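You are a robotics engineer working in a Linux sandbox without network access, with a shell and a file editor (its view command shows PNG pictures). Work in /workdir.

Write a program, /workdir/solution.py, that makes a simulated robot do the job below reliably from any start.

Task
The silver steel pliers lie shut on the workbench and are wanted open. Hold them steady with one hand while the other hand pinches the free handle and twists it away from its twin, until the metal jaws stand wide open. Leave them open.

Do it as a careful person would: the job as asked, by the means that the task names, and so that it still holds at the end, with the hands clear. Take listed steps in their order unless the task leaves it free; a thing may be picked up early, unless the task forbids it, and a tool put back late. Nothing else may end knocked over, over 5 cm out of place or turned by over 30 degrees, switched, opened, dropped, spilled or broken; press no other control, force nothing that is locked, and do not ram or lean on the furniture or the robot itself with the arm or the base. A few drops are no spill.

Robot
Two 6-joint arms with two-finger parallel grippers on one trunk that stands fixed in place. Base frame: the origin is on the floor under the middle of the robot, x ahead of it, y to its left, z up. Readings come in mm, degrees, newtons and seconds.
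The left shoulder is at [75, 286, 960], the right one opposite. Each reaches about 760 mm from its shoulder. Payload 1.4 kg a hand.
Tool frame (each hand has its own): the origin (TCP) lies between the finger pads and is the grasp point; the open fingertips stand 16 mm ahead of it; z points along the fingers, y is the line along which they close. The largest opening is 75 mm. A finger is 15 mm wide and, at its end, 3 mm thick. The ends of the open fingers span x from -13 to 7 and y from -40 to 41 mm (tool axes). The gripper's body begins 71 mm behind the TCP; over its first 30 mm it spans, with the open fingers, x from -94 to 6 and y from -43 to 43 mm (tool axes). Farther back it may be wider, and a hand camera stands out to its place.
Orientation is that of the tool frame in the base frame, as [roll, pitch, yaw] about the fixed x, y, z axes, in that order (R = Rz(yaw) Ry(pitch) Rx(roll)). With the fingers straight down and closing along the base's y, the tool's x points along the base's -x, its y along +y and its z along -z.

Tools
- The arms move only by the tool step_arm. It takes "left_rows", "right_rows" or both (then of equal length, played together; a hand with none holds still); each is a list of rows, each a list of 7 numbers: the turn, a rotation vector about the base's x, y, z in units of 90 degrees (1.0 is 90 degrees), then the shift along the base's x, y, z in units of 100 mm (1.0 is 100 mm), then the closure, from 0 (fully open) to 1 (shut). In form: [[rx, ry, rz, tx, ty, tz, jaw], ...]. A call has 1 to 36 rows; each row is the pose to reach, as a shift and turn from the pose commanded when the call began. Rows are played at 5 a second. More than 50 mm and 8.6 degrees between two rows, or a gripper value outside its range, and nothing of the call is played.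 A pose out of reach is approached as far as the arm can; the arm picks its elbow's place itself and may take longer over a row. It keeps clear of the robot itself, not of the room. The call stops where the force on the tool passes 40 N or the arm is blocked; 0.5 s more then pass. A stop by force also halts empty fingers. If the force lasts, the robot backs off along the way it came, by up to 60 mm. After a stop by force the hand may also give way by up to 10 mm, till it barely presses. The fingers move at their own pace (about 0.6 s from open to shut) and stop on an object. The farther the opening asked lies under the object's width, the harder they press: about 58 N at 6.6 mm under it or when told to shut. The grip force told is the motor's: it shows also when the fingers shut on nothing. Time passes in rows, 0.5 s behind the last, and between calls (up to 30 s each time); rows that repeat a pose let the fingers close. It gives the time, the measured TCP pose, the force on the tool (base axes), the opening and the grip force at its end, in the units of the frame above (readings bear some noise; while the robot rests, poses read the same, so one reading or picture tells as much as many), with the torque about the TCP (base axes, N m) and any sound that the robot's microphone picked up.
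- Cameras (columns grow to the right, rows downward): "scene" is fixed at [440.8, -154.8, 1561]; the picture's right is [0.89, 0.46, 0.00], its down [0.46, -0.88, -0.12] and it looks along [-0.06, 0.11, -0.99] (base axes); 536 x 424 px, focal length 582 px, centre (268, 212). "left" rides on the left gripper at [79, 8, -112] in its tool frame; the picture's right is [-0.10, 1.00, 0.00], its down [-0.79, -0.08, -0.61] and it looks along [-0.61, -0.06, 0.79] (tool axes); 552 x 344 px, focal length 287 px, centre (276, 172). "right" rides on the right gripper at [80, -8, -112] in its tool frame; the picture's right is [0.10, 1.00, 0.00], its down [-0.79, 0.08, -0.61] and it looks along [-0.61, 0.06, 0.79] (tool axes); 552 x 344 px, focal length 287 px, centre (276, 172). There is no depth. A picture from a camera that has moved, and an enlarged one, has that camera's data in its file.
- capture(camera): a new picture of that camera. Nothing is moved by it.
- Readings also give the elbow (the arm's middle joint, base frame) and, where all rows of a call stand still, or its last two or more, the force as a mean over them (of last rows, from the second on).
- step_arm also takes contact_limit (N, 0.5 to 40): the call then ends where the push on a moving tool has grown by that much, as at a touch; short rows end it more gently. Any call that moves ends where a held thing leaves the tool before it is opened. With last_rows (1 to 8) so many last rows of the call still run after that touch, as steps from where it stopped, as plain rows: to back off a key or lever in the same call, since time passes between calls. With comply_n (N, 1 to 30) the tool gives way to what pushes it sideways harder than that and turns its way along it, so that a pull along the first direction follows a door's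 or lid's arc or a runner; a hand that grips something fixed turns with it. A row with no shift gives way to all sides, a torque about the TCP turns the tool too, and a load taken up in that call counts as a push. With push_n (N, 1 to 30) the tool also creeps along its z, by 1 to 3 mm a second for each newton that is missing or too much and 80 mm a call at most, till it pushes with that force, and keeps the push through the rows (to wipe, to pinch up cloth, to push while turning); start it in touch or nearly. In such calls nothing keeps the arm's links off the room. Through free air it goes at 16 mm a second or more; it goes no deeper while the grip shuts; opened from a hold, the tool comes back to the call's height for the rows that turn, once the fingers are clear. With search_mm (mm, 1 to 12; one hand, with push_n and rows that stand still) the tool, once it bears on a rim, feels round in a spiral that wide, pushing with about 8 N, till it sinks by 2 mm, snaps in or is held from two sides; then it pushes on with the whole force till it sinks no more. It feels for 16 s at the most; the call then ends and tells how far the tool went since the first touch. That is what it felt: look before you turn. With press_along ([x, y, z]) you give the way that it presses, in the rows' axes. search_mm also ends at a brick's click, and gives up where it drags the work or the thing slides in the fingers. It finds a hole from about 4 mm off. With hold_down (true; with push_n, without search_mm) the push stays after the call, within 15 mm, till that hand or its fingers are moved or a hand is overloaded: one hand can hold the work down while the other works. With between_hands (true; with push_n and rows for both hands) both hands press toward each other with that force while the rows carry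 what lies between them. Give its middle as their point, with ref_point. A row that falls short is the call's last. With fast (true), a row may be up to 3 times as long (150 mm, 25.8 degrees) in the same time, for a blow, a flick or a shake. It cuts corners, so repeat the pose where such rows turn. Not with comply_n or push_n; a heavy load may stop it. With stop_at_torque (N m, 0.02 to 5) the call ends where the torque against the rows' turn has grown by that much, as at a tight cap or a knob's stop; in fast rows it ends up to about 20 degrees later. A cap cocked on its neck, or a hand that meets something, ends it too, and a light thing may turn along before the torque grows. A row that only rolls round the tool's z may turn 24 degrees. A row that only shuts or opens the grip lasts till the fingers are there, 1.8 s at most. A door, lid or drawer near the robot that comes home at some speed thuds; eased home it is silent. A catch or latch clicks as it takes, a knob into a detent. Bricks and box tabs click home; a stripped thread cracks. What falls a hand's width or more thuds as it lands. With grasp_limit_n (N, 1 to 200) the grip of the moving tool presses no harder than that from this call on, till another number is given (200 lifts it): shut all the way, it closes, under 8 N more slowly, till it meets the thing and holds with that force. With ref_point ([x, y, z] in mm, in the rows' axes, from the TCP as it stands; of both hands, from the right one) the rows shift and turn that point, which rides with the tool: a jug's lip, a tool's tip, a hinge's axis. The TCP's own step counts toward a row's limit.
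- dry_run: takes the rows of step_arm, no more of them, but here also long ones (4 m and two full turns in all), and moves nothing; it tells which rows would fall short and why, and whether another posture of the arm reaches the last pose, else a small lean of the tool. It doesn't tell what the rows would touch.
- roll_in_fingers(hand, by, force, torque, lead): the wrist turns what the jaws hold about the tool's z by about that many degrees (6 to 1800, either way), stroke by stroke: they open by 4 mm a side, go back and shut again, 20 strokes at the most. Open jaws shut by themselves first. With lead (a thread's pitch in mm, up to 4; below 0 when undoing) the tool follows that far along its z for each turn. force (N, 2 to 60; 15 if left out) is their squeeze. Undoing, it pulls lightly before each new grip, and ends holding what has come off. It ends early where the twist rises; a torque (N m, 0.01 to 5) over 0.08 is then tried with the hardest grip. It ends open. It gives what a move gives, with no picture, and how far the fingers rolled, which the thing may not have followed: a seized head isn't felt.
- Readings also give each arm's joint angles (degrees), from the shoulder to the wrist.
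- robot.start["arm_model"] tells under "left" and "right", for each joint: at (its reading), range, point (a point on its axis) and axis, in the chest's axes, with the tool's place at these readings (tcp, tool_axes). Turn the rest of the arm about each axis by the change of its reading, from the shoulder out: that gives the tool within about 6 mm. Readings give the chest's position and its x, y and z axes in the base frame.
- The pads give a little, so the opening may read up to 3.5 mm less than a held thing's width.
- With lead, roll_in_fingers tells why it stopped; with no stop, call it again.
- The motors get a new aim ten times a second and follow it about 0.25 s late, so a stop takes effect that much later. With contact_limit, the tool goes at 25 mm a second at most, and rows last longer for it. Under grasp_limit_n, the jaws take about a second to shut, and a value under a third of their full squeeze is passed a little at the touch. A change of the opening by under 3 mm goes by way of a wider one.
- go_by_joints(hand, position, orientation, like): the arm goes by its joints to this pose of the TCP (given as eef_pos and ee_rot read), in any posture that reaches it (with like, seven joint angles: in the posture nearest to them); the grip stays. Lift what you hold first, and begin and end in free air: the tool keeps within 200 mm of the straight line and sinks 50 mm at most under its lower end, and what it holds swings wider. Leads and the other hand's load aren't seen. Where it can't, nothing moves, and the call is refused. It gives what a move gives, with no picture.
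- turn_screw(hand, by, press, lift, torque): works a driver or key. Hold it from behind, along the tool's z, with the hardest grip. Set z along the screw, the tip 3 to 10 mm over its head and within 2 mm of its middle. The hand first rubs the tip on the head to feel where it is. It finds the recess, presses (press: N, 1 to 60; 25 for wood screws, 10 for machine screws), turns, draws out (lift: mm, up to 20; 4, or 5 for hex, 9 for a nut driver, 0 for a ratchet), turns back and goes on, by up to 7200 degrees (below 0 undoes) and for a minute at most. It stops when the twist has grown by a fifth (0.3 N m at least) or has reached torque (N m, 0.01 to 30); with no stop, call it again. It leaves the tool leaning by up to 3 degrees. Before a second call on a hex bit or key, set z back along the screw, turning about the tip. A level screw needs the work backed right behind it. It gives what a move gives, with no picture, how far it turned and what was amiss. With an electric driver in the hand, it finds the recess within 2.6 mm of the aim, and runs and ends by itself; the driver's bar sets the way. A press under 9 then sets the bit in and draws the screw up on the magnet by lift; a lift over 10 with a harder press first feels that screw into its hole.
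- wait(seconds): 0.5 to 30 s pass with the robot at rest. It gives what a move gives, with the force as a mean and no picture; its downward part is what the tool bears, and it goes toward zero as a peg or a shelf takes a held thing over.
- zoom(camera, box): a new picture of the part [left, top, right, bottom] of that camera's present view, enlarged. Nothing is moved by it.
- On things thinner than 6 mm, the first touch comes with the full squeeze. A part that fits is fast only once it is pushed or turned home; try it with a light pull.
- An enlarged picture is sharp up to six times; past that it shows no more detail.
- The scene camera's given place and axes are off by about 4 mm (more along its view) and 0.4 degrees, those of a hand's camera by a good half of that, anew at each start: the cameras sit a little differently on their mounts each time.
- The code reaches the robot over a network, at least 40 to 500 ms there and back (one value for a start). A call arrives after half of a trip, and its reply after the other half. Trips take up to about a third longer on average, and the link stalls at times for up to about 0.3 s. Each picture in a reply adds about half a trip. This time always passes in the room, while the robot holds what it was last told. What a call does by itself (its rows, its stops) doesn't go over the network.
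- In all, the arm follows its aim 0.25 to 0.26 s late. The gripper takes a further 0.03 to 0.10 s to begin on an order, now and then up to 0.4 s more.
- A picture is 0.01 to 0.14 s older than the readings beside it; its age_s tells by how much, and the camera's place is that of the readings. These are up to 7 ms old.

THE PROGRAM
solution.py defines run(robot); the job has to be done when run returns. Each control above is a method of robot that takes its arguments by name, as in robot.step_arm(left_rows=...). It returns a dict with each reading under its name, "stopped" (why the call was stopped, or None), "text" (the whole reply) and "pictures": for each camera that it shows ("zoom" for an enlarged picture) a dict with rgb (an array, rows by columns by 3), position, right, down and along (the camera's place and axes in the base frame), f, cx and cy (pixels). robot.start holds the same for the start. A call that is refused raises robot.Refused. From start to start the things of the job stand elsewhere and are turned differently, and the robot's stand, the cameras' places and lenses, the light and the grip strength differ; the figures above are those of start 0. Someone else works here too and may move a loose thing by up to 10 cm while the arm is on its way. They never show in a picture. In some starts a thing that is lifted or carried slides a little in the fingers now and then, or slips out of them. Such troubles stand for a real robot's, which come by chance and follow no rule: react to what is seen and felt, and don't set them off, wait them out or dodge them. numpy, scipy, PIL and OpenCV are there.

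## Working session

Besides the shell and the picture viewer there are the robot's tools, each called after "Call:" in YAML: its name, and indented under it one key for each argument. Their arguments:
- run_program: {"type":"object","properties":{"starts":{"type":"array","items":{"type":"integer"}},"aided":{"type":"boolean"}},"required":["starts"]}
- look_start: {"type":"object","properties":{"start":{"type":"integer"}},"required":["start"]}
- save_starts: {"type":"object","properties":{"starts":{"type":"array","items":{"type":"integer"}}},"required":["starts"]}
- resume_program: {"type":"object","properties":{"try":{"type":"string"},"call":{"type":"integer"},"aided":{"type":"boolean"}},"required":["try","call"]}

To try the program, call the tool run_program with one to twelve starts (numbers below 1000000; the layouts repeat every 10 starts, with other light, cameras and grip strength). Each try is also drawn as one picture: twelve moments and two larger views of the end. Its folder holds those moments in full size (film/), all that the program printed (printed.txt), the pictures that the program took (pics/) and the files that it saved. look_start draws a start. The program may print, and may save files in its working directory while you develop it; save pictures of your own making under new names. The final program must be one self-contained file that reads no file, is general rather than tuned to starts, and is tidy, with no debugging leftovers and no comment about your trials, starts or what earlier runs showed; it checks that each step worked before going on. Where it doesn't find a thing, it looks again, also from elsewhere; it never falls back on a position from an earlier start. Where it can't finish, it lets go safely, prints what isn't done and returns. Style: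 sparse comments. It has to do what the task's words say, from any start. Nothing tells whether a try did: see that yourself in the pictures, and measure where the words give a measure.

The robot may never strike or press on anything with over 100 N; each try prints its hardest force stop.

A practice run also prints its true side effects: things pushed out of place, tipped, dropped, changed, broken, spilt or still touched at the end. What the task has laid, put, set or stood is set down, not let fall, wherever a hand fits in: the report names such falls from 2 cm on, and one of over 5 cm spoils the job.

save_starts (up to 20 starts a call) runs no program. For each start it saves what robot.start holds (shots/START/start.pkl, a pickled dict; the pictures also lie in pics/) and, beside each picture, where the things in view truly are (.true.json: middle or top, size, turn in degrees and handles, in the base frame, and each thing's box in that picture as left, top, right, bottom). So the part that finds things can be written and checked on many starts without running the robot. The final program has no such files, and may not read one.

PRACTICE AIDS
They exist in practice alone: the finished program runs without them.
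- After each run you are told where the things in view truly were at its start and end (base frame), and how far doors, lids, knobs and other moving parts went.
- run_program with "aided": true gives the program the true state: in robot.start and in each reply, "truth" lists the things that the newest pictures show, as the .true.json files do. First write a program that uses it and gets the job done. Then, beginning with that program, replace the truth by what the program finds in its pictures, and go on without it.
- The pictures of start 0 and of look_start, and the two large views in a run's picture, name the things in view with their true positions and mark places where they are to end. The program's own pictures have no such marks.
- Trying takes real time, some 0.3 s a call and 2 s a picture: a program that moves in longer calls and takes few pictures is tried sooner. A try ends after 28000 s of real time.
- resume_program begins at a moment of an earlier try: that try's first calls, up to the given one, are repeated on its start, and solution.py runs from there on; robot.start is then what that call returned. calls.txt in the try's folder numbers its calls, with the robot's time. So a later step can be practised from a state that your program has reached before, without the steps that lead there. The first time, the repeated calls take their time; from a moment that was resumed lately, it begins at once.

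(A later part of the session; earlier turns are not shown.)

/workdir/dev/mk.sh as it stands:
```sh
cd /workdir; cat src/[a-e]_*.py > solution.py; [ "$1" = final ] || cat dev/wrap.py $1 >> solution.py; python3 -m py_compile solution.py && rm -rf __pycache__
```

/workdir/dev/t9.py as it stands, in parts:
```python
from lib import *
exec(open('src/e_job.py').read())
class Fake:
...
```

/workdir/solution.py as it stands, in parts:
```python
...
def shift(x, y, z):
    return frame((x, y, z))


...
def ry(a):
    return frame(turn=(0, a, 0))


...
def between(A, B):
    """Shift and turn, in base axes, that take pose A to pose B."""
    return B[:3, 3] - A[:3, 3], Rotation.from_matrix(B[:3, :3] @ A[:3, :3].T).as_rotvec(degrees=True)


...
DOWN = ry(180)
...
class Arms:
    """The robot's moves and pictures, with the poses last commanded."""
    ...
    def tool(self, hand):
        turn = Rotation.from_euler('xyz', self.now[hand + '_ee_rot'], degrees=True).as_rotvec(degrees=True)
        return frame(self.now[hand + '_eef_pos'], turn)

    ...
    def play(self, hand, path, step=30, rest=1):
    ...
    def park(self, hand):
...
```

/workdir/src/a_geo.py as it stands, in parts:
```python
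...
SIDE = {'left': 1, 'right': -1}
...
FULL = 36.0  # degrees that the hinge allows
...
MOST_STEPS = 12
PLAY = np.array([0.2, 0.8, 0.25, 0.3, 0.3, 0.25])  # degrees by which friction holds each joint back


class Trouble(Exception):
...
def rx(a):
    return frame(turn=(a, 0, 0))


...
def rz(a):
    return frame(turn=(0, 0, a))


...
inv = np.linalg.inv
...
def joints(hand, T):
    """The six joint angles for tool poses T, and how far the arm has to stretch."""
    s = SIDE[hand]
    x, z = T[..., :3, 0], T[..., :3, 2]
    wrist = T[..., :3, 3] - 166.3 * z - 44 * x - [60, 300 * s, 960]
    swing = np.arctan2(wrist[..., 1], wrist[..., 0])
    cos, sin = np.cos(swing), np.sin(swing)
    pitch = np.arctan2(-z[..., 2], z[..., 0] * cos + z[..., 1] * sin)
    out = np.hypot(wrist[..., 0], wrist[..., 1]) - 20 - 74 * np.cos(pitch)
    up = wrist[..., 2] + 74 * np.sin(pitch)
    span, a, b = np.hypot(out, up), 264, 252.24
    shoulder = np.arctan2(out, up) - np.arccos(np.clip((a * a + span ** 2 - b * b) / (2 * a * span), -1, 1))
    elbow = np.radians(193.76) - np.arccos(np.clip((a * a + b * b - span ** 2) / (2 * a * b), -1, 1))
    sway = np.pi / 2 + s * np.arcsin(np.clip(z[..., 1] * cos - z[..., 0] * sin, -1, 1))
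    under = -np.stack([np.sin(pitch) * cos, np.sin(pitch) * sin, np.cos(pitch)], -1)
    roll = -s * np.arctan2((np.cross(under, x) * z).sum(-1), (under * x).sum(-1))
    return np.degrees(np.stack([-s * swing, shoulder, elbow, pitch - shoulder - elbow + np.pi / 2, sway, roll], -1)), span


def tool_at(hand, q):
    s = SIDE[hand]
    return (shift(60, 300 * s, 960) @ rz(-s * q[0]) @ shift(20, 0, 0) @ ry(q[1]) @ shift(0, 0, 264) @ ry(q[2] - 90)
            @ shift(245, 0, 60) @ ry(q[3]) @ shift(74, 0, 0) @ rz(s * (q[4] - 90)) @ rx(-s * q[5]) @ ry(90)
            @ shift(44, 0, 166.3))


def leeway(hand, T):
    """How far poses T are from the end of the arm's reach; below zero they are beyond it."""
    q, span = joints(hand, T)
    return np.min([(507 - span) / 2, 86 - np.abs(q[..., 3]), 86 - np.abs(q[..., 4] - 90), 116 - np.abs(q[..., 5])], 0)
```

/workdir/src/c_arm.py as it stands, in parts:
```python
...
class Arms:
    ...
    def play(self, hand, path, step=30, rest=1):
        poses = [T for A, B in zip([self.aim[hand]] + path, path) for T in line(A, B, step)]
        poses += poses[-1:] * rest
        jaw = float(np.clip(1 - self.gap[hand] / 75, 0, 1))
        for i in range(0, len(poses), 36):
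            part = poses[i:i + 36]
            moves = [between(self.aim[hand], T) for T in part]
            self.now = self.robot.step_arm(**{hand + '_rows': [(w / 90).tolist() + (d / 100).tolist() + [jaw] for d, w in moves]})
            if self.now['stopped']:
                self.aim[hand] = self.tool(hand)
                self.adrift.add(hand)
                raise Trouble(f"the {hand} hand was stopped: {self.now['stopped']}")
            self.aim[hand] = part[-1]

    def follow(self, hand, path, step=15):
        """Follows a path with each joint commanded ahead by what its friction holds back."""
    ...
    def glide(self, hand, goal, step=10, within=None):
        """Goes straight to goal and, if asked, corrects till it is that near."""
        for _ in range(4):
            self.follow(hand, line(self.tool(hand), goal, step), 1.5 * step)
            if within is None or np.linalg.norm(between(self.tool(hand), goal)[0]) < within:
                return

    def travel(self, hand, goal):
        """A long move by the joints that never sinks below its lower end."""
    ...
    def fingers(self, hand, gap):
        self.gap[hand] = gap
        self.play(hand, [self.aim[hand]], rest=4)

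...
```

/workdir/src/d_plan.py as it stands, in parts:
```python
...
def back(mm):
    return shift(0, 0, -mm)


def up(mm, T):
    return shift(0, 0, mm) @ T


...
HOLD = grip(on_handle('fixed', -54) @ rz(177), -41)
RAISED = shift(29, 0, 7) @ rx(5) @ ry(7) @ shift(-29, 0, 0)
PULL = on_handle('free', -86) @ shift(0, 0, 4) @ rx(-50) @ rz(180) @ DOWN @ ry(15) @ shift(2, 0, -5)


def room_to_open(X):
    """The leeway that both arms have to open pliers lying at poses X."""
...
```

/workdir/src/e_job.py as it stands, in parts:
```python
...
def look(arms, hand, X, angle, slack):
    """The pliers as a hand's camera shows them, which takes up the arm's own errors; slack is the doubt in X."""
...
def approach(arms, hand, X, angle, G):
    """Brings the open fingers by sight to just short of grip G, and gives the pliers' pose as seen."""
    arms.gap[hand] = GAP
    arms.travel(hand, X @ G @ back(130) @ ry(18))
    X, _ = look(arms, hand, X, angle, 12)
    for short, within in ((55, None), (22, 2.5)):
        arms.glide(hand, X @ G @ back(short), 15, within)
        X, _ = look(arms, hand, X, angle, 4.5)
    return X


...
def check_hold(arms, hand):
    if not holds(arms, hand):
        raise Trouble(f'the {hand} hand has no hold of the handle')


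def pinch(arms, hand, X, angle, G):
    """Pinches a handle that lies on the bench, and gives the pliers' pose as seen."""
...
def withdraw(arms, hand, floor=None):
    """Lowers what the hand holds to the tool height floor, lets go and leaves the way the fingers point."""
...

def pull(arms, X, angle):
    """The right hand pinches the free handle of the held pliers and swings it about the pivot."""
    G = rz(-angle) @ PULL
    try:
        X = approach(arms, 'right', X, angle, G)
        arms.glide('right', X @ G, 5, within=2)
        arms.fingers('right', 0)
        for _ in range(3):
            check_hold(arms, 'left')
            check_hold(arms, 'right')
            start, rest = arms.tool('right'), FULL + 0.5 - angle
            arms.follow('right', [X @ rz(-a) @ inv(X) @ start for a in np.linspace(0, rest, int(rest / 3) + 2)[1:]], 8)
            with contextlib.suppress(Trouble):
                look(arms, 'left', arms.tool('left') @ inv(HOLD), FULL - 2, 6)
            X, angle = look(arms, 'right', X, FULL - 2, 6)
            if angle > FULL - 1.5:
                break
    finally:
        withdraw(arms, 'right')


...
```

```bash
cd /workdir && grep -E "PLAN|TROUBLE|survey|look" runs/011_start0/trace.txt | cut -c1-170 | head -70
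```

```text
9 survey scene #1 good 217/217 ang -0.1 at [513.6 -81.8 720. ] 62 room -64
PLAN ('right', np.int64(52)) [520. -60.] 128 slant [0. 0. 0.] lean 5.0 room 20.0 10.0
TROUBLE the right hand does not see the pliers where they were
16 look right #2 good 28/217 ang -2.1 d [-41.7 -11.7 -10.5] w [ 1.3  0.4 13.1] tip [-229.4   34.2  274.6]
21 survey scene #4 good 217/217 ang -0.1 at [513.6 -81.8 720. ] 62 room -64
PLAN ('right', np.int64(64)) [520. -60.] 122 slant [0. 0. 0.] lean 5.0 room 26.0 11.0
TROUBLE the right hand does not see the pliers where they were
26 look right #5 good 31/217 ang -8.0 d [-66.7 -25.  -23.8] w [-1.2  2.3  2.8] tip [-224.3  -19.4  282.2]
31 survey scene #7 good 217/217 ang -0.1 at [513.6 -81.8 720. ] 62 room -64
PLAN ('right', np.int64(38)) [520. -60.] 116 slant [0. 0. 0.] lean 27.0 room 57.0 13.0
TROUBLE the right hand does not see the pliers where they were
36 look right #8 good 45/45 ang 2.0 d [33.3  2.6 -8.1] w [ 2.6 -0.8 -2.4] tip [-272.7   24.   284.8]
42 survey scene #10 good 217/217 ang -0.1 at [513.6 -81.8 720. ] 62 room -64
PLAN ('right', np.int64(39)) [520. -60.] 116 slant [0. 0. 0.] lean 18.0 room 39.0 12.0
46 look right #11 good 62/62 ang 0.7 d [30.7  4.3 -6.6] w [ 2.8 -1.1 -4. ] tip [-260.8    3.1  279.6]
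TROUBLE the right hand does not see the pliers where they were
48 look right #12 good 55/55 ang 0.3 d [ 2.  -2.9 -0.3] w [ 0.4 -0.2 -0.7] tip [-261.8    2.6  280.7]
53 survey scene #14 good 217/217 ang -0.1 at [513.6 -81.8 720. ] 62 room -64
PLAN ('right', np.int64(40)) [520. -75.] 134 slant [0. 0. 0.] lean 5.0 room 13.0 12.0
58 look right #15 good 95/95 ang 0.7 d [31.6  4.1 -4.8] w [ 4.1 -1.2 -4.4] tip [-257.7   -3.8  285.1]
60 look right #16 good 155/155 ang 0.7 d [ 2.8 -2.9  3.3] w [ 0.2 -0.2 -0.7] tip [-268.8  -12.1  287.2]
TROUBLE the right hand does not see the pliers where they were
71 look right #17 good 48/48 ang -0.0 d [-0.4  1.1  0.4] w [-0.1  0.  -0. ] tip [-275.7   -1.4  275.6]
76 survey scene #19 good 217/217 ang -0.1 at [513.6 -81.8 720. ] 62 room -64
PLAN ('left', np.int64(66)) [520. -30.] 134 slant [-5.9 -1.2  8. ] lean 42.0 room 12.0 24.0
85 look left #20 good 208/209 ang 0.1 d [-0.8  0.4 -4.2] w [1.8 1.6 0.6] tip [  5.2  47.6 104.3]
88 look left #21 good 178/178 ang 0.0 d [ 1.7 -2.   0.5] w [0.2 0.4 0.3] tip [-48.   31.5  42.4]
90 look left #22 good 174/174 ang 0.2 d [-0.1 -2.8  0.3] w [ 0. -0.  0.] tip [-67.9  18.6  21.8]
115 survey scene #24 good 217/217 ang -0.4 at [512.1 -29.  720. ] 135 room 33
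122 look left #25 good 207/209 ang -0.4 d [-1.3  1.5 -5.4] w [2.1 1.6 0.9] tip [ 36.4 -13.6 104.3]
126 look left #26 good 215/215 ang -0.5 d [ 0.7 -4.1  0.5] w [-0.6  0.1  0. ] tip [-18.  -15.8  43.7]
128 look left #27 good 193/194 ang -0.6 d [ 0.6 -1.5  0.8] w [-0.1  0.1  0. ] tip [-42.6 -14.6  19.1]
141 look left #28 good 142/148 ang 2.6 d [-1.8  0.6  1.2] w [-0.8  0.6 -3.9] tip [-58.6 -16.5   2.7]
TROUBLE the right hand does not see the pliers where they were
142 look right #29 good 55/65 ang 4.6 d [40.1 -0.3  2.6] w [-1.4 -4.6 -4.7] tip [-243.6  286.5  204.1]
168 survey scene #31 good 217/217 ang 2.8 at [510.1 -25.3 720. ] 131 room 29
175 look left #32 good 197/201 ang 2.6 d [-2.2  2.3 -4. ] w [2.1 2.3 0.8] tip [ 36.8 -12.1 101.5]
178 look left #33 good 216/217 ang 2.7 d [ 1.2 -4.5 -0.4] w [-0.6 -0.3  0.1] tip [-18.5 -16.   45.7]
182 look left #34 good 202/203 ang 2.7 d [ 1.1 -2.2  0.2] w [-0.2 -0.3  0. ] tip [-42.6 -14.3  19.8]
194 look left #35 good 142/149 ang 2.8 d [-2.   1.2  0.8] w [-1.1  0.7 -3.4] tip [-59.4 -16.4   3.2]
TROUBLE the right hand does not see the pliers where they were
198 look right #36 good 0/0 ang 2.8 d [0. 0. 0.] w [0. 0. 0.] tip [-225.3  542.1  306.8]
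222 survey scene #38 good 217/217 ang 3.2 at [508.1 -20.7 720. ] 128 room 25
229 look left #39 good 203/203 ang 3.1 d [-1.8  0.8 -5.5] w [1.6 2.1 0.7] tip [ 37.1 -12.4 103.6]
232 look left #40 good 216/217 ang 3.1 d [ 1.4 -3.5  0.3] w [-0.2 -0.1  0.1] tip [-18.8 -14.1  44.3]
234 look left #41 good 205/206 ang 3.1 d [ 0.6 -1.7  1.2] w [ 0.  -0.2 -0. ] tip [-42.4 -16.2  18.3]
245 look left #42 good 147/148 ang 3.1 d [-1.9  1.2  0.7] w [-0.9  0.1 -3.5] tip [-59.2 -16.4   3.1]
TROUBLE the right hand does not see the pliers where they were
248 look right #43 good 0/0 ang 3.1 d [-0.  0.  0.] w [0. 0. 0.] tip [-254.3  576.9  343. ]
270 survey scene #45 good 217/217 ang 3.4 at [505.1 -16.7 720. ] 125 room 21
278 look left #46 good 200/203 ang 3.3 d [-2.   0.8 -5.5] w [1.7 2.3 0.7] tip [ 37.1 -11.1 103.6]
281 look left #47 good 216/217 ang 3.3 d [ 1.6 -3.8  0.2] w [-0.3 -0.2  0.1] tip [-18.3 -14.2  45.5]
283 look left #48 good 199/200 ang 3.2 d [ 0.8 -1.1  1.2] w [ 0.1 -0.3 -0. ] tip [-41.6 -15.4  17.6]
296 look left #49 good 149/150 ang 3.3 d [-2.3  2.2  0.6] w [-0.8  1.5 -2.2] tip [-60.6 -16.3   3.4]
TROUBLE the right hand does not see the pliers where they were
299 look right #50 good 0/0 ang 3.3 d [0. 0. 0.] w [0. 0. 0.] tip [-275.8  583.7  334.5]
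322 survey scene #52 good 217/217 ang 3.4 at [504.1 -13.1 720. ] 123 room 19
330 look left #53 good 199/201 ang 3.4 d [-1.3  0.1 -6. ] w [1.5 2.2 0.8] tip [ 37.3 -11.1 103.8]
333 look left #54 good 216/217 ang 3.2 d [ 0.6 -3.3  0.8] w [ 0.1 -0.2 -0. ] tip [-19.  -15.7  44.6]
335 look left #55 good 197/198 ang 3.2 d [ 1.  -0.8  1. ] w [-0.  -0.2  0.1] tip [-41.9 -13.7  18. ]
347 look left #56 good 150/150 ang 3.5 d [-2.3  2.3  0.7] w [-0.6  1.4 -2.7] tip [-60.5 -16.4   3.2]
TROUBLE the right hand does not see the pliers where they were
350 look right #57 good 0/0 ang 3.5 d [0. 0. 0.] w [0. 0. 0.] tip [-302.2  576.5  335.6]
373 survey scene #59 good 217/217 ang 3.6 at [503.2 -10.3 720. ] 120 room 16
380 look left #60 good 197/199 ang 3.7 d [-1.1 -0.6 -6.5] w [1.6 2.1 0.8] tip [ 39.2 -10.9 103.4]
384 look left #61 good 216/217 ang 3.5 d [ 0.5 -2.9  1.3] w [ 0.1 -0.  -0.1] tip [-19.4 -16.   43.5]
386 look left #62 good 206/207 ang 3.4 d [ 0.6 -0.9  1. ] w [-0.1 -0.2  0. ] tip [-42.9 -15.7  18.6]
397 look left #63 good 150/150 ang 4.3 d [-2.2  2.5  0.7] w [-0.8  0.9 -2.7] tip [-60.6 -16.3   3.1]
TROUBLE the right hand does not see the pliers where they were
400 look right #64 good 0/0 ang 4.3 d [0. 0. 0.] w [0. 0. 0.] tip [-323.5  568.9  342.7]
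```

View /workdir/runs/011_start0/film.png

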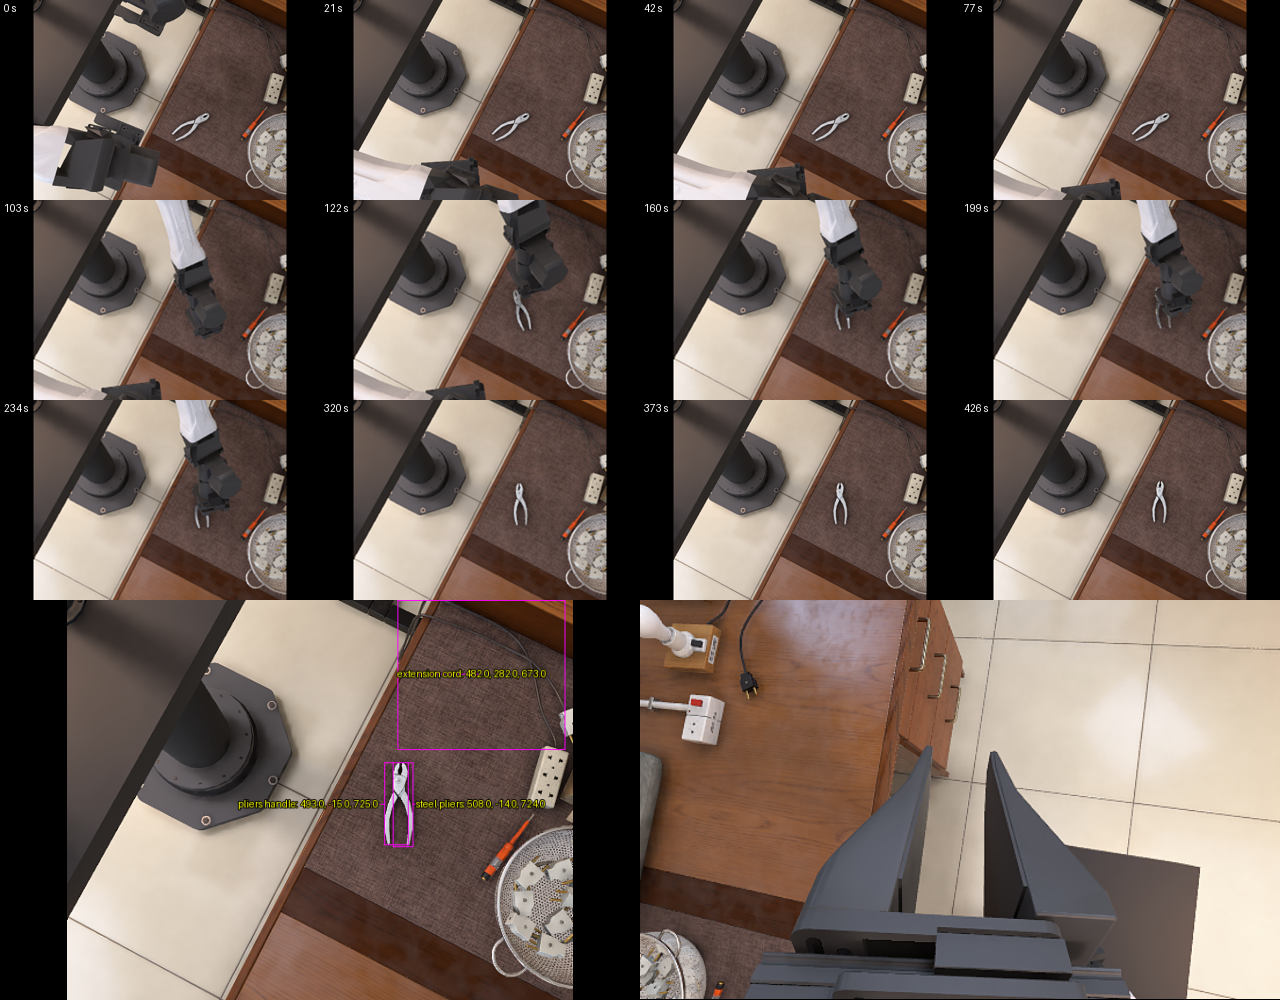

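```bash
cd /workdir && head -16 runs/011_start0/calls.txt | cut -c1-420; python3 - <<'EOF'
import pickle
L=pickle.load(open('runs/011_start0/log.pkl','rb'))
for i in (0,2,3,5,8,11,29,36):
    s=L[i]['state']; print(i,s['time'],s['right_eef_pos'],s['right_ee_rot'],s['right_joint angles'],s['stopped'])
EOF
grep -n "right" runs/011_start0/trace.txt | head -12 | cut -c1-200
```

```text
1 0.2 s capture
2 4.7 s step_arm
3 5.1 s capture
4 6.0 s capture
5 8.8 s step_arm
6 9.2 s capture
7 10.1 s capture
8 12.3 s zoom
9 15.8 s step_arm
10 16.2 s capture
11 18.6 s step_arm
12 19.7 s step_arm
13 20.8 s step_arm
14 21.2 s capture
15 24.2 s zoom
16 26.1 s step_arm
0 8.8 [252.3, -328.7, 1000.2] [179.7, 0.0, 179.9] [-7.1, -7.3, 0.0, 106.8, 80.5, 89.7, -7.0] None
2 15.8 [385.1, -280.1, 997.5] [-178.5, -3.5, -155.0] [7.1, 24.4, 0.0, 71.6, 86.9, 92.5, -17.9] None
3 20.8 [383.8, -285.3, 998.0] [-178.6, -3.6, -155.5] [6.3, 24.1, 0.0, 72.0, 87.0, 92.5, -18.2] None
5 26.1 [392.7, -283.5, 999.5] [-178.1, -2.5, -154.2] [6.6, 25.1, 0.0, 69.8, 86.8, 92.6, -19.2] None
8 36.5 [400.9, -289.2, 1002.7] [-177.8, -1.3, -154.0] [5.6, 25.8, 0.0, 67.9, 86.8, 92.5, -20.4] None
11 46.4 [415.9, -285.1, 998.3] [-177.2, -0.9, -151.5] [6.4, 28.8, 0.0, 64.4, 86.6, 92.9, -22.1] None
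29 142.5 [433.0, -320.9, 1010.9] [-173.7, 0.8, -148.5] [2.4, 29.4, 0.0, 60.4, 86.4, 95.1, -29.2] None
36 198.4 [202.8, -443.6, 1134.0] [-149.7, -25.1, -124.7] [-5.7, -29.6, 0.0, 103.4, 87.6, 124.4, -73.6] None
2:PLAN ('right', np.int64(52)) [520. -60.] 128 slant [0. 0. 0.] lean 5.0 room 20.0 10.0
3:TROUBLE the right hand does not see the pliers where they were
4:16 look right #2 good 28/217 ang -2.1 d [-41.7 -11.7 -10.5] w [ 1.3  0.4 13.1] tip [-229.4   34.2  274.6]
5:19 fingers right lag [ -82.  -157.5  131.7] F [-4.4, -0.5, -2.8] w 24.1 z 998 TRUE [516.0, -96.0, 724.0] yaw -81.0 tilt 0 z [720.0, 728.0] open 0.0
6:20 withdraw right lag [132.8  44.7  -2. ] F [8.7, 1.2, 2.5] w 24.1 z 998 TRUE [516.0, -96.0, 724.0] yaw -81.0 tilt 0 z [720.0, 728.0] open 0.0
8:PLAN ('right', np.int64(64)) [520. -60.] 122 slant [0. 0. 0.] lean 5.0 room 26.0 11.0
9:TROUBLE the right hand does not see the pliers where they were
10:26 look right #5 good 31/217 ang -8.0 d [-66.7 -25.  -23.8] w [-1.2  2.3  2.8] tip [-224.3  -19.4  282.2]
11:29 fingers right lag [ -81.3 -155.2  133.6] F [-5.0, -1.5, -2.2] w 24.1 z 1000 TRUE [516.0, -96.0, 724.0] yaw -81.0 tilt 0 z [720.0, 728.0] open 0.0
12:30 withdraw right lag [140.9  39.    0.2] F [4.1, 1.9, 1.4] w 24.1 z 1000 TRUE [516.0, -96.0, 724.0] yaw -81.0 tilt 0 z [720.0, 728.0] open 0.0
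14:PLAN ('right', np.int64(38)) [520. -60.] 116 slant [0. 0. 0.] lean 27.0 room 57.0 13.0
15:TROUBLE the right hand does not see the pliers where they were
```

```bash
cd /workdir && cat src/[a-e]_*.py > solution.py && cat >> solution.py <<'EOF'

def run(robot):
    np.set_printoptions(precision=1,suppress=True,linewidth=200)
    out=[]
    arms=Arms(robot)
    out.append(str([j['range'] for j in robot.start['arm_model']['right']['joints']]) if 'joints' in robot.start['arm_model']['right'] else str(robot.start['arm_model']['right']))
    arms.park('right')
    def st(n): out.append(f"{n} lag {between(arms.aim['right'],arms.tool('right'))} keys {[k for k in arms.now if not k.startswith(('left','right'))]}\n"+arms.now['text'][:420])
    st('park')
    arms.play('right',[shift(330,-330,1000)@DOWN@ry(25)])
    st('beyond')
    arms.adrift.add('right'); arms.aim['right']=arms.tool('right')
    arms.park('right'); st('resync')
    arms.play('right',[shift(300,-250,950)@DOWN]); st('after')
    arms.play('right',[shift(250,-330,1000)@DOWN]); st('after2')
    arms.play('right',[shift(450,-330,900)@DOWN@ry(-30)]); st('fwd')
    arms.play('right',[shift(700,-330,900)@DOWN@ry(-30)]); st('far')
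    arms.adrift.add('right'); arms.aim['right']=arms.tool('right')
    arms.park('right'); st('resync')
    arms.play('right',[shift(300,-250,950)@DOWN]); st('after')
    open('trace.txt','w').write('\n'.join(out))
EOF
```

```text
(no output)
```

Call:
run_program:
  starts: [0]
  aided: true

```text
start 0: the program ran to its end; ended at 25 s after 11 calls; force stops 0; side effects: none; picture: runs/012_start0/film.png
truly, at the start (base frame, mm): steel pliers middle [516.0, -96.0, 724.0], turned -81.0 degrees; pliers handle middle [509.0, -85.0, 725.0], turned to 0.0 degrees (shut 0.0, open 36.0); extension cord middle [482.0, 282.0, 673.0]
truly, at the end (base frame, mm): steel pliers middle [516.0, -96.0, 724.0], turned -81.0 degrees; pliers handle middle [509.0, -85.0, 725.0], turned to 0.0 degrees (shut 0.0, open 36.0); extension cord middle [482.0, 282.0, 673.0]
truly, parts that move: pliers handle turns from 0 (shut) to 36 (open) degrees: 0 at the start, 0 to 0 on the way, 0 at the end; outlet switch turns from -12 (shut) to 12 (open) degrees: -12 at the start, -12 to -12 on the way, -12 at the end
```

```bash
cd /workdir && cat runs/012_start0/trace.txt | grep -vE "^(left|right)_|^$" | cut -c1-700
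```

```text
{'at': [12.02, 7.78, 0.0, 101.43, 70.35, 89.56, 12.15], 'range': [[-148.0, 173.0], [-88.0, 118.0], [0.0, 0.0], [2.0, 175.0], [-88.0, 88.0], [2.0, 178.0], [-118.0, 118.0]], 'point': [[60.0, -300.0, -40.9], [79.6, -295.8, 0.0], [79.6, -295.8, 0.0], [114.5, -288.4, 261.6], [360.1, -236.1, 237.6], [399.3, -227.8, 164.0], [360.9, -235.7, 128.3]], 'axis': [[0.0, 0.0, 1.0], [-0.2082, 0.9781, 0.0], [0.0, 0.0, 0.0], [-0.2082, 0.9781, 0.0], [-0.2082, 0.9781, 0.0], [-0.9781, -0.2082, -0.0077], [0.0059, 0.0092, -0.9999]], 'slides': [False, False, False, False, False, False, False], 'tcp': [317.6, -234.4, -2.9], 'tool_axes': [[-1.0, 0.0023, -0.0059], [0.0023, 1.0, 0.0092], [0.0059, 0.0092, -0.9999]]}
park lag (array([ 2.7,  0.9, -0.7]), array([ 0.3, -0.1, -0.1])) keys ['stopped', 'text', 'time', 'chest position', 'chest axes', 'truth', 'pictures']
time: 2.1
beyond lag (array([-48.6,  -0.3,  -1.2]), array([  0.3, -15.7,  -0.3])) keys ['stopped', 'text', 'time', 'chest position', 'chest axes', 'truth', 'pictures']
time: 3.5
resync lag (array([ 0.9,  0.5, -0.2]), array([-0.2,  0.3,  0.2])) keys ['stopped', 'text', 'time', 'chest position', 'chest axes', 'truth', 'pictures']
time: 6.7
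after lag (array([-2.6, -2.2,  0.2]), array([-0.2,  0.3,  0.2])) keys ['stopped', 'text', 'time', 'chest position', 'chest axes', 'truth', 'pictures']
time: 8.7
after2 lag (array([ 0.3,  1. , -1.8]), array([-0.2,  0.6,  0.3])) keys ['stopped', 'text', 'time', 'chest position', 'chest axes', 'truth', 'pictures']
time: 10.7
r
fwd lag (array([ 0.8, -2.3,  3.6]), array([-0.3, -0.4, -0.4])) keys ['stopped', 'text', 'time', 'chest position', 'chest axes', 'truth', 'pictures']
time: 13.4
far lag (array([-48. ,  -2.5,  11.9]), array([ 0.1, -1.9,  0.1])) keys ['stopped', 'text', 'time', 'chest position', 'chest axes', 'truth', 'pictures']
time: 15.9
resync lag (array([-0.4,  1. , -3.6]), array([0.1, 0.4, 0.1])) keys ['stopped', 'text', 'time', 'chest position', 'chest axes', 'truth', 'pictures']
time: 22.7
after lag (array([-3.3, -0.6,  0. ]), array([ 0.1,  0.1, -0. ])) keys ['stopped', 'text', 'time', 'chest position', 'chest axes', 'truth', 'pictures']
time: 24.7
```

```bash
cd /workdir && grep -A14 -E "^(beyond|far)" runs/012_start0/trace.txt | cut -c1-260; tail -5 solution.py | cut -c1-120
```

```text
beyond lag (array([-48.6,  -0.3,  -1.2]), array([  0.3, -15.7,  -0.3])) keys ['stopped', 'text', 'time', 'chest position', 'chest axes', 'truth', 'pictures']
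time: 3.5
left_eef_pos: [263.4, 75.6, 987.5]
left_ee_rot: [179.8, 0.4, 179.8]
left_ft_force: [0.7, 0.0, 0.7]
left_torque: [0.02, -0.02, 0.03]
left_width: 75.0
left_finger_force: 0.0
left_joint angles: [42.5, 13.4, 0.0, 87.7, 78.7, 90.4, 42.2]
left_elbow: [120.0, 245.0, 1216.9]
right_eef_pos: [281.4, -330.3, 998.8]
right_ee_rot: [179.7, -9.3, 179.8]
right_ft_force: [-4.6, -0.1, -2.4]
right_torque: [0.07, -0.08, -0.01]
resync lag (array([ 0.9,  0.5, -0.2]), array([-0.2,  0.3,  0.2])) keys ['stopped', 'text', 'time', 'chest position', 'chest axes', 'truth', 'pictures']
--
far lag (array([-48. ,  -2.5,  11.9]), array([ 0.1, -1.9,  0.1])) keys ['stopped', 'text', 'time', 'chest position', 'chest axes', 'truth', 'pictures']
time: 15.9
left_eef_pos: [263.3, 75.6, 987.5]
left_ee_rot: [179.8, 0.4, 179.8]
left_ft_force: [1.0, 0.8, 0.2]
left_torque: [0.01, -0.05, -0.01]
left_width: 75.0
left_finger_force: 0.0
left_joint angles: [42.5, 13.4, 0.0, 87.7, 78.7, 90.4, 42.2]
left_elbow: [120.0, 245.0, 1216.9]
right_eef_pos: [652.0, -332.5, 911.9]
right_ee_rot: [179.9, 31.9, -180.0]
right_ft_force: [-8.2, 0.0, 0.7]
right_torque: [0.04, -0.11, 0.07]
resync lag (array([-0.4,  1. , -3.6]), array([0.1, 0.4, 0.1])) keys ['stopped', 'text', 'time', 'chest position', 'chest axes', 'truth', 'pictures']
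    arms.play('right',[shift(700,-330,900)@DOWN@ry(-30)]); st('far')
    arms.adrift.add('right'); arms.aim['right']=arms.tool('right')
    arms.park('right'); st('resync')
    arms.play('right',[shift(300,-250,950)@DOWN]); st('after')
    open('trace.txt','w').write('\n'.join(out))
```

```bash
cd /workdir && cat src/[a-e]_*.py > solution.py && cat >> solution.py <<'EOF'

def run(robot):
    np.set_printoptions(precision=1,suppress=True,linewidth=200)
    out=[]
    arms=Arms(robot)
    arms.park('right')
    def st(n): out.append(f"{n} lag {between(arms.aim['right'],arms.tool('right'))} stopped {arms.now['stopped']}\n"+'\n'.join(l[:400] for l in arms.now['text'].split('\n') if not l.startswith(('left_','right_','chest','truth'))))
    def sync():
        arms.adrift.add('right'); arms.aim['right']=arms.tool('right'); arms.park('right')
    st('park')
    arms.play('right',[shift(330,-330,1000)@DOWN@ry(25)]); st('beyond'); sync(); st('sync')
    arms.play('right',[shift(250,-330,1000)@DOWN@ry(9)]); st('little'); 
    arms.play('right',[shift(250,-330,1000)@DOWN]); st('back'); sync()
    arms.play('right',[shift(450,-330,900)@DOWN@ry(-30)])
    arms.play('right',[shift(700,-330,900)@DOWN@ry(-30)]); st('far'); sync()
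    open('trace.txt','w').write('\n'.join(out))
EOF
```

```text
(no output)
```

Call:
run_program:
  starts: [0]
  aided: true

```text
start 0: the program ran to its end; ended at 23 s after 11 calls; force stops 0; side effects: none; picture: runs/013_start0/film.png
truly, at the start (base frame, mm): steel pliers middle [516.0, -96.0, 724.0], turned -81.0 degrees; pliers handle middle [509.0, -85.0, 725.0], turned to 0.0 degrees (shut 0.0, open 36.0); extension cord middle [482.0, 282.0, 673.0]
truly, at the end (base frame, mm): steel pliers middle [516.0, -96.0, 724.0], turned -81.0 degrees; pliers handle middle [509.0, -85.0, 725.0], turned to 0.0 degrees (shut 0.0, open 36.0); extension cord middle [482.0, 282.0, 673.0]
truly, parts that move: pliers handle turns from 0 (shut) to 36 (open) degrees: 0 at the start, 0 to 0 on the way, 0 at the end; outlet switch turns from -12 (shut) to 12 (open) degrees: -12 at the start, -12 to -12 on the way, -12 at the end
```

```bash
cd /workdir && cat runs/013_start0/trace.txt | cut -c1-420
```

```text
park lag (array([ 2.7,  0.9, -0.7]), array([ 0.3, -0.1, -0.1])) stopped None
time: 2.1
right joints allow a turn about the tool's z of: [130.0, -120.0]
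beyond lag (array([-48.6,  -0.3,  -1.2]), array([  0.3, -15.7,  -0.3])) stopped None
time: 3.5
right hand out of reach, approached as far as the arm can: row 2 (row 2: joint 4 at its end (1 is at the shoulder); short by 8.0 mm and 2.0 degrees)
right joints allow a turn about the tool's z of: [70.0, -60.0]
sync lag (array([ 0.9,  0.5, -0.2]), array([-0.2,  0.3,  0.2])) stopped None
time: 6.7
little lag (array([-0.1,  0.4, -0.4]), array([ 0.2, -0.3, -0.1])) stopped None
time: 8.3
right joints allow a turn about the tool's z of: [80.0, -70.0]
back lag (array([ 0.9, -0.1,  0. ]), array([-0.1,  0.4, -0.2])) stopped None
time: 9.8
right joints allow a turn about the tool's z of: [130.0, -120.0]
far lag (array([-47.7,  -2.1,   8.6]), array([ 0.1, -1.7,  0.4])) stopped None
time: 16.1
right hand out of reach, approached as far as the arm can: row 8 (row 8: the arm can't take that pose from this posture; short by 24.0 mm and 0.0 degrees)
right joints allow a turn about the tool's z of: [120.0, -110.0]
```

```bash
cd /workdir && python3 - <<'EOF'
s=open('src/a_geo.py').read()
s=s.replace("""    span, a, b = np.hypot(out, up), 264, 252.24
    shoulder""","""    stretch, a, b = np.hypot(out, up), 264, 252.24
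    span = np.minimum(stretch, 512)
    shoulder""")
s=s.replace("sway, roll], -1)), span","sway, roll], -1)), stretch")
s=s.replace("""def tool_at(hand, q):
    s = SIDE[hand]
""","""def tool_at(hand, q):
    \"\"\"The tool's pose for joint angles q, each kept within its range.\"\"\"
    s, q = SIDE[hand], np.clip(q, *RANGE)
""")
s=s.replace("""holds each joint back
""","""holds each joint back
RANGE = ([-147, -87, 3, -87, 3, -117], [172, 117, 174, 87, 177, 117])
""")
s=s.replace("""    q, span = joints(hand, T)
    return np.min([(507 - span) / 2""","""    q, stretch = joints(hand, T)
    return np.min([(507 - stretch) / 2""")
open('src/a_geo.py','w').write(s)
s=open('src/c_arm.py').read()
s=s.replace("""            if self.now['stopped']:
                self.aim[hand] = self.tool(hand)
                self.adrift.add(hand)
                raise Trouble(f"the {hand} hand was stopped: {self.now['stopped']}")
""","""            if self.now['stopped'] or 'out of reach' in self.now['text']:
                self.aim[hand] = self.tool(hand)
                self.adrift.add(hand)
                raise Trouble(f"the {hand} hand was stopped: {self.now['stopped'] or 'out of reach'}")
""")
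open('src/c_arm.py','w').write(s)
s=open('src/e_job.py').read()
s=s.replace("""    arms.travel(hand, X @ G @ back(130) @ ry(18))
""","""    views = [X @ G @ back(130) @ ry(a) for a in (18, 12, 6, 0)]
    arms.travel(hand, max(views, key=lambda T: min(leeway(hand, T), 2)))
""")
open('src/e_job.py','w').write(s)
EOF
sh dev/mk.sh; for s in 1 6 7; do grep -E "PLAN|TROUBLE|survey|look" runs/011_start$s/trace.txt | cut -c1-150 | tail -12; grep -E "fingers|glide" runs/011_start$s/trace.txt | tail -9 | sed 's/lag.*TRUE//' | cut -c1-170; echo; done
```

```text
79 look left #14 good 174/174 ang -1.1 d [ 0.9 -0.   1.1] w [0.1 0.  0. ] tip [-69.5  16.   18. ]
99 survey scene #16 good 217/217 ang -0.3 at [560.1  12.3 720. ] 130 room 19
105 look left #17 good 197/201 ang -0.5 d [-5.6  3.9 -1.4] w [ 2.1  0.2 -1.3] tip [ 30.3 -13.3  99.3]
107 look left #18 good 213/215 ang -0.6 d [ 0.8 -1.6  0.7] w [-0.4 -0.2  0.5] tip [-21.5 -14.7  45.5]
109 look left #19 good 190/191 ang -0.6 d [ 0.6 -0.9  0.3] w [-0.  -0.   0.1] tip [-42.3 -14.5  19.1]
119 look left #20 good 144/149 ang 2.6 d [-3.1  1.4  2. ] w [-1.4  1.5 -3. ] tip [-60.1 -17.4   2.1]
123 look right #21 good 177/211 ang 3.7 d [-2.2  7.6 -7.1] w [-1.8 -1.8  1.4] tip [-131.   108.4   87. ]
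126 look right #22 good 136/160 ang 3.5 d [0.4 3.3 8.6] w [1.3 0.2 0.6] tip [-98.1  49.3  25.8]
128 look right #23 good 126/146 ang 3.4 d [-1.6  1.   2.7] w [ 0.1 -0.3 -0.3] tip [-89.   22.8   9.1]
136 look left #24 good 133/151 ang 33.3 d [-2.9  1.5  1.7] w [-1.6  2.2 -3. ] tip [-60.1 -17.    2.5]
136 look right #25 good 96/136 ang 35.1 d [5.7 5.2 6.7] w [ 1.7 -0.9 -0.2] tip [-63.1  53.5  -1.6]
161 survey scene #27 good 214/217 ang 34.3 at [559.3  16.3 720. ] 128 room 22
128 glide right err [0.6 0.2 0.8] [-0.   0.2 -0.2]  [564.0, 17.0, 739.0] yaw -16.0 tilt 10 z [728.0, 751.0] open 3.1
131 glide right err [ 0.8 -0.  -0.2] [-0.1 -0.   0.1]  [564.0, 17.0, 740.0] yaw -16.0 tilt 10 z [728.0, 751.0] open 3.1
133 fingers right  [564.0, 18.0, 739.0] yaw -16.0 tilt 10 z [728.0, 751.0] open 1.1
138 fingers right  [567.0, 23.0, 739.0] yaw -15.0 tilt 9 z [728.0, 750.0] open 34.3
140 glide right err [-0.3 -0.1 -2.2] [-0.3  0.2 -0.2]  [567.0, 22.0, 739.0] yaw -15.0 tilt 9 z [728.0, 751.0] open 34.3
150 glide left err [-3.2  3.5 -4.4] [0.6 0.6 0.2]  [562.0, 20.0, 726.0] yaw -15.0 tilt 7 z [714.0, 738.0] open 34.3
151 glide left err [ 1.9 -0.8  1.2] [-0.2 -0.3  0.1]  [564.0, 20.0, 726.0] yaw -15.0 tilt 7 z [714.0, 738.0] open 34.3
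154 fingers left  [563.0, 19.0, 724.0] yaw -15.0 tilt 0 z [720.0, 728.0] open 34.3
155 glide left err [ 2.3 -1.2 -0.4] [-0.1 -0.1  0.1]  [563.0, 19.0, 724.0] yaw -15.0 tilt 0 z [720.0, 728.0] open 34.3

58 look left #9 good 190/197 ang 1.2 d [-0.4  0.3  0.8] w [ 0.1 -0.3 -0.1] tip [-42.8 -14.7  19.1]
70 look left #10 good 146/152 ang 2.4 d [-3.   1.  -0.2] w [-1.5  1.3 -1.7] tip [-60.6 -17.    4.2]
76 look right #11 good 165/208 ang 3.9 d [-5.2  8.6  8.6] w [ 2.3 -0.7  1.4] tip [-126.1  104.7   74.8]
78 look right #12 good 140/162 ang 2.8 d [-4.8 -3.8  2.8] w [ 0.6 -1.1  0.5] tip [-97.8  40.   31. ]
82 look right #13 good 126/149 ang 2.7 d [-0.1 -0.6 -0.4] w [0.2 0.  0.5] tip [-88.   22.3  13.4]
91 look left #14 good 131/154 ang 33.0 d [-3.2  1.2 -0.8] w [-0.4  2.4 -1.7] tip [-60.9 -16.9   4.9]
91 look right #15 good 111/139 ang 31.3 d [-2.2  2.8  1.7] w [ 1.4 -0.4 -0.6] tip [-63.8  49.1  -0.4]
94 look left #16 good 127/153 ang 34.5 d [-4.6  1.5 -0.5] w [-0.1  1.  -2.9] tip [-61.5 -18.    4.1]
94 look right #17 good 111/137 ang 32.7 d [-4.7 -1.9  1. ] w [ 0.8 -0.4 -1.5] tip [-62.2  50.4  -0.7]
96 look left #18 good 131/153 ang 35.1 d [-3.9  2.1 -1.1] w [ 0.2  1.8 -2.6] tip [-61.6 -17.    4.8]
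96 look right #19 good 113/138 ang 32.7 d [-2.9 -1.5 -0.6] w [ 0.3  0.  -1.4] tip [-62.4  50.8   0. ]
125 survey scene #21 good 211/217 ang 36.4 at [514.1   7.  720. ] 133 room 28
82 glide right err [1.8 0.2 1.7] [ 0.  -0.3  0.1]  [516.0, 5.0, 738.0] yaw -10.0 tilt 10 z [726.0, 750.0] open 2.6
85 glide right err [0.4 0.  0.1] [ 0.2 -0.2 -0.1]  [516.0, 5.0, 738.0] yaw -10.0 tilt 10 z [727.0, 750.0] open 2.6
87 fingers right  [517.0, 6.0, 739.0] yaw -10.0 tilt 10 z [727.0, 750.0] open -0.1
99 fingers right  [513.0, 2.0, 738.0] yaw -11.0 tilt 9 z [728.0, 749.0] open 36.0
101 glide right err [-0.3 -0.3 -0.3] [ 0.  -0.  -0.1]  [513.0, 2.0, 739.0] yaw -11.0 tilt 9 z [728.0, 749.0] open 36.0
113 glide left err [-2.   2.  -3.2] [ 0.5  0.4 -0.1]  [515.0, 7.0, 727.0] yaw -10.0 tilt 6 z [716.0, 738.0] open 36.0
114 glide left err [0.  0.  1.9] [0. 0. 0.]  [516.0, 7.0, 726.0] yaw -10.0 tilt 6 z [715.0, 737.0] open 36.0
117 fingers left  [515.0, 7.0, 724.0] yaw -10.0 tilt 0 z [720.0, 728.0] open 36.0
119 glide left err [ 2.5 -0.3  0.9] [-0.4 -0.4 -0.1]  [515.0, 7.0, 724.0] yaw -10.0 tilt 0 z [720.0, 728.0] open 36.0

53 survey scene #6 good 217/217 ang -1.1 at [516.8 -49.6 720. ] 139 room 26
61 look left #7 good 171/174 ang -1.6 d [ 1.7 -1.8 15.5] w [ 1.6 -3.5  0.4] tip [ 32.4 -21.   89.3]
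64 look left #8 good 208/211 ang -1.3 d [-4.1 -2.8  0.2] w [-2.8  0.4  0.4] tip [-24.6 -16.6  45.9]
66 look left #9 good 193/194 ang -1.3 d [-0.2  2.2 -1. ] w [-0.6  0.5  0.3] tip [-45.  -13.1  23.5]
78 look left #10 good 145/147 ang -0.3 d [-2.3  0.5  0.6] w [-1.3  0.6 -2.4] tip [-59.5 -16.8   3.3]
84 look right #11 good 146/215 ang 0.5 d [ 5.6 10.9 14.7] w [ 0.5  8.2 -4.6] tip [-127.4  111.3   64.5]
87 look right #12 good 126/160 ang 0.2 d [ 4.3 -0.2 -6.1] w [ 1.5 -0.8  2.9] tip [-89.2  52.5  32.9]
89 look right #13 good 132/158 ang -0.2 d [-5.1 -1.4 -4.7] w [ 0.1  0.4 -0.4] tip [-89.6  15.9  16.3]
101 look left #14 good 128/152 ang 35.0 d [-3.3  1.1  0.7] w [-2.7  2.8 -3.2] tip [-60.5 -16.9   3.8]
TROUBLE the right hand does not see the pliers where they were
101 look right #15 good 32/132 ang 33.9 d [-20.5  -2.    2.9] w [-0.9 -0.9 -7.7] tip [-83.1  38.4 -16.2]
130 survey scene #17 good 210/217 ang 34.6 at [516.1 -45.7 720. ] 137 room 29
89 glide right err [-0.9  1.1 -0.5] [-0.   0.2 -0.1]  [523.0, -36.0, 736.0] yaw -5.0 tilt 11 z [725.0, 747.0] open 0.1
95 glide right err [ 1.5  1.  -0.8] [ 0.1 -0.2 -0.3]  [523.0, -36.0, 737.0] yaw -5.0 tilt 11 z [725.0, 748.0] open 0.0
98 fingers right  [524.0, -36.0, 737.0] yaw -5.0 tilt 11 z [725.0, 749.0] open -0.9
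105 fingers right  [522.0, -41.0, 740.0] yaw -6.0 tilt 13 z [728.0, 753.0] open 35.5
107 glide right err [1.1 0.  3.6] [ 0.2 -0.7  0. ]  [522.0, -41.0, 741.0] yaw -6.0 tilt 13 z [728.0, 753.0] open 36.0
117 glide left err [-3.3  1.9 -4.7] [ 0.6  0.3 -0.1]  [522.0, -34.0, 726.0] yaw -6.0 tilt 9 z [713.0, 740.0] open 35.5
118 glide left err [ 1.9 -0.8  1.3] [-0.3 -0.4 -0. ]  [524.0, -35.0, 726.0] yaw -6.0 tilt 8 z [713.0, 740.0] open 35.0
120 fingers left  [524.0, -35.0, 724.0] yaw -6.0 tilt 0 z [720.0, 728.0] open 34.8
122 glide left err [-1.9 -0.1 -0.4] [ 0.2  0.2 -0. ]  [524.0, -35.0, 724.0] yaw -6.0 tilt 0 z [720.0, 728.0] open 34.8
```

```bash
cd /workdir && python3 - <<'EOF'
s=open('src/e_job.py').read()
i=s.index('def pull(arms'); j=s.index('def run(robot)')
s=s[:i]+'''def pull(arms, X, angle, hold):
    """The right hand pinches the free handle and swings it about the pivot, watched by the left hand's camera."""
    G = rz(-angle) @ PULL
    try:
        X = approach(arms, 'right', X, angle, G)
        arms.glide('right', X @ G, 5, within=2)
        arms.fingers('right', 0)
        for _ in range(3):
            check_hold(arms, 'left')
            check_hold(arms, 'right')
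            start, rest = arms.tool('right'), FULL + 1 - angle
            arms.follow('right', [X @ rz(-a) @ inv(X) @ start for a in np.linspace(0, rest, int(rest / 3) + 2)[1:]], 8)
            _, angle = look(arms, 'left', arms.tool('left') @ inv(hold), FULL - 2, 8)
            if angle > FULL - 1.5:
                break
    finally:
        withdraw(arms, 'right')


def hold_and_open(arms, X, angle):
    """The left hand holds the pliers by one handle for the right to open, and lays them down again."""
    floor, hold = None, HOLD
    try:
        seen = pinch(arms, 'left', X, angle, HOLD)
        floor = arms.tool('left')[2, 3] - 1
        try:
            arms.glide('left', arms.tool('left') @ inv(HOLD) @ RAISED @ HOLD, 4, within=3)
            check_hold(arms, 'left')
            held, angle = look(arms, 'left', arms.tool('left') @ inv(HOLD), angle, 8)
            hold = inv(held) @ arms.tool('left')
            pull(arms, X @ inv(seen) @ held, angle, hold)
        finally:
            poised = seen @ LANDING @ hold
            arms.glide('left', up(floor + 12 - poised[2, 3], poised), 4)
    finally:
        withdraw(arms, 'left', floor)


'''+s[j:]
open('src/e_job.py','w').write(s)
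s=open('src/d_plan.py').read()
s=s.replace("""shift(2, 0, -5)
""","""shift(2, 0, -5)
# The free half comes down last, lest the bench drag it shut.
LANDING = rx(3) @ ry(-1.5)
""")
open('src/d_plan.py','w').write(s)
EOF
sh dev/mk.sh
cat > dev/sum.sh <<'EOF'
for d in "$@"; do echo "== $d: $(grep -c PLAN $d/trace.txt) shifts, end $(tail -1 $d/trace.txt | cut -c1-90)"; grep -E "TROUBLE|Traceback" $d/trace.txt | sort | uniq -c; done
EOF
```

```text
(no output)
```

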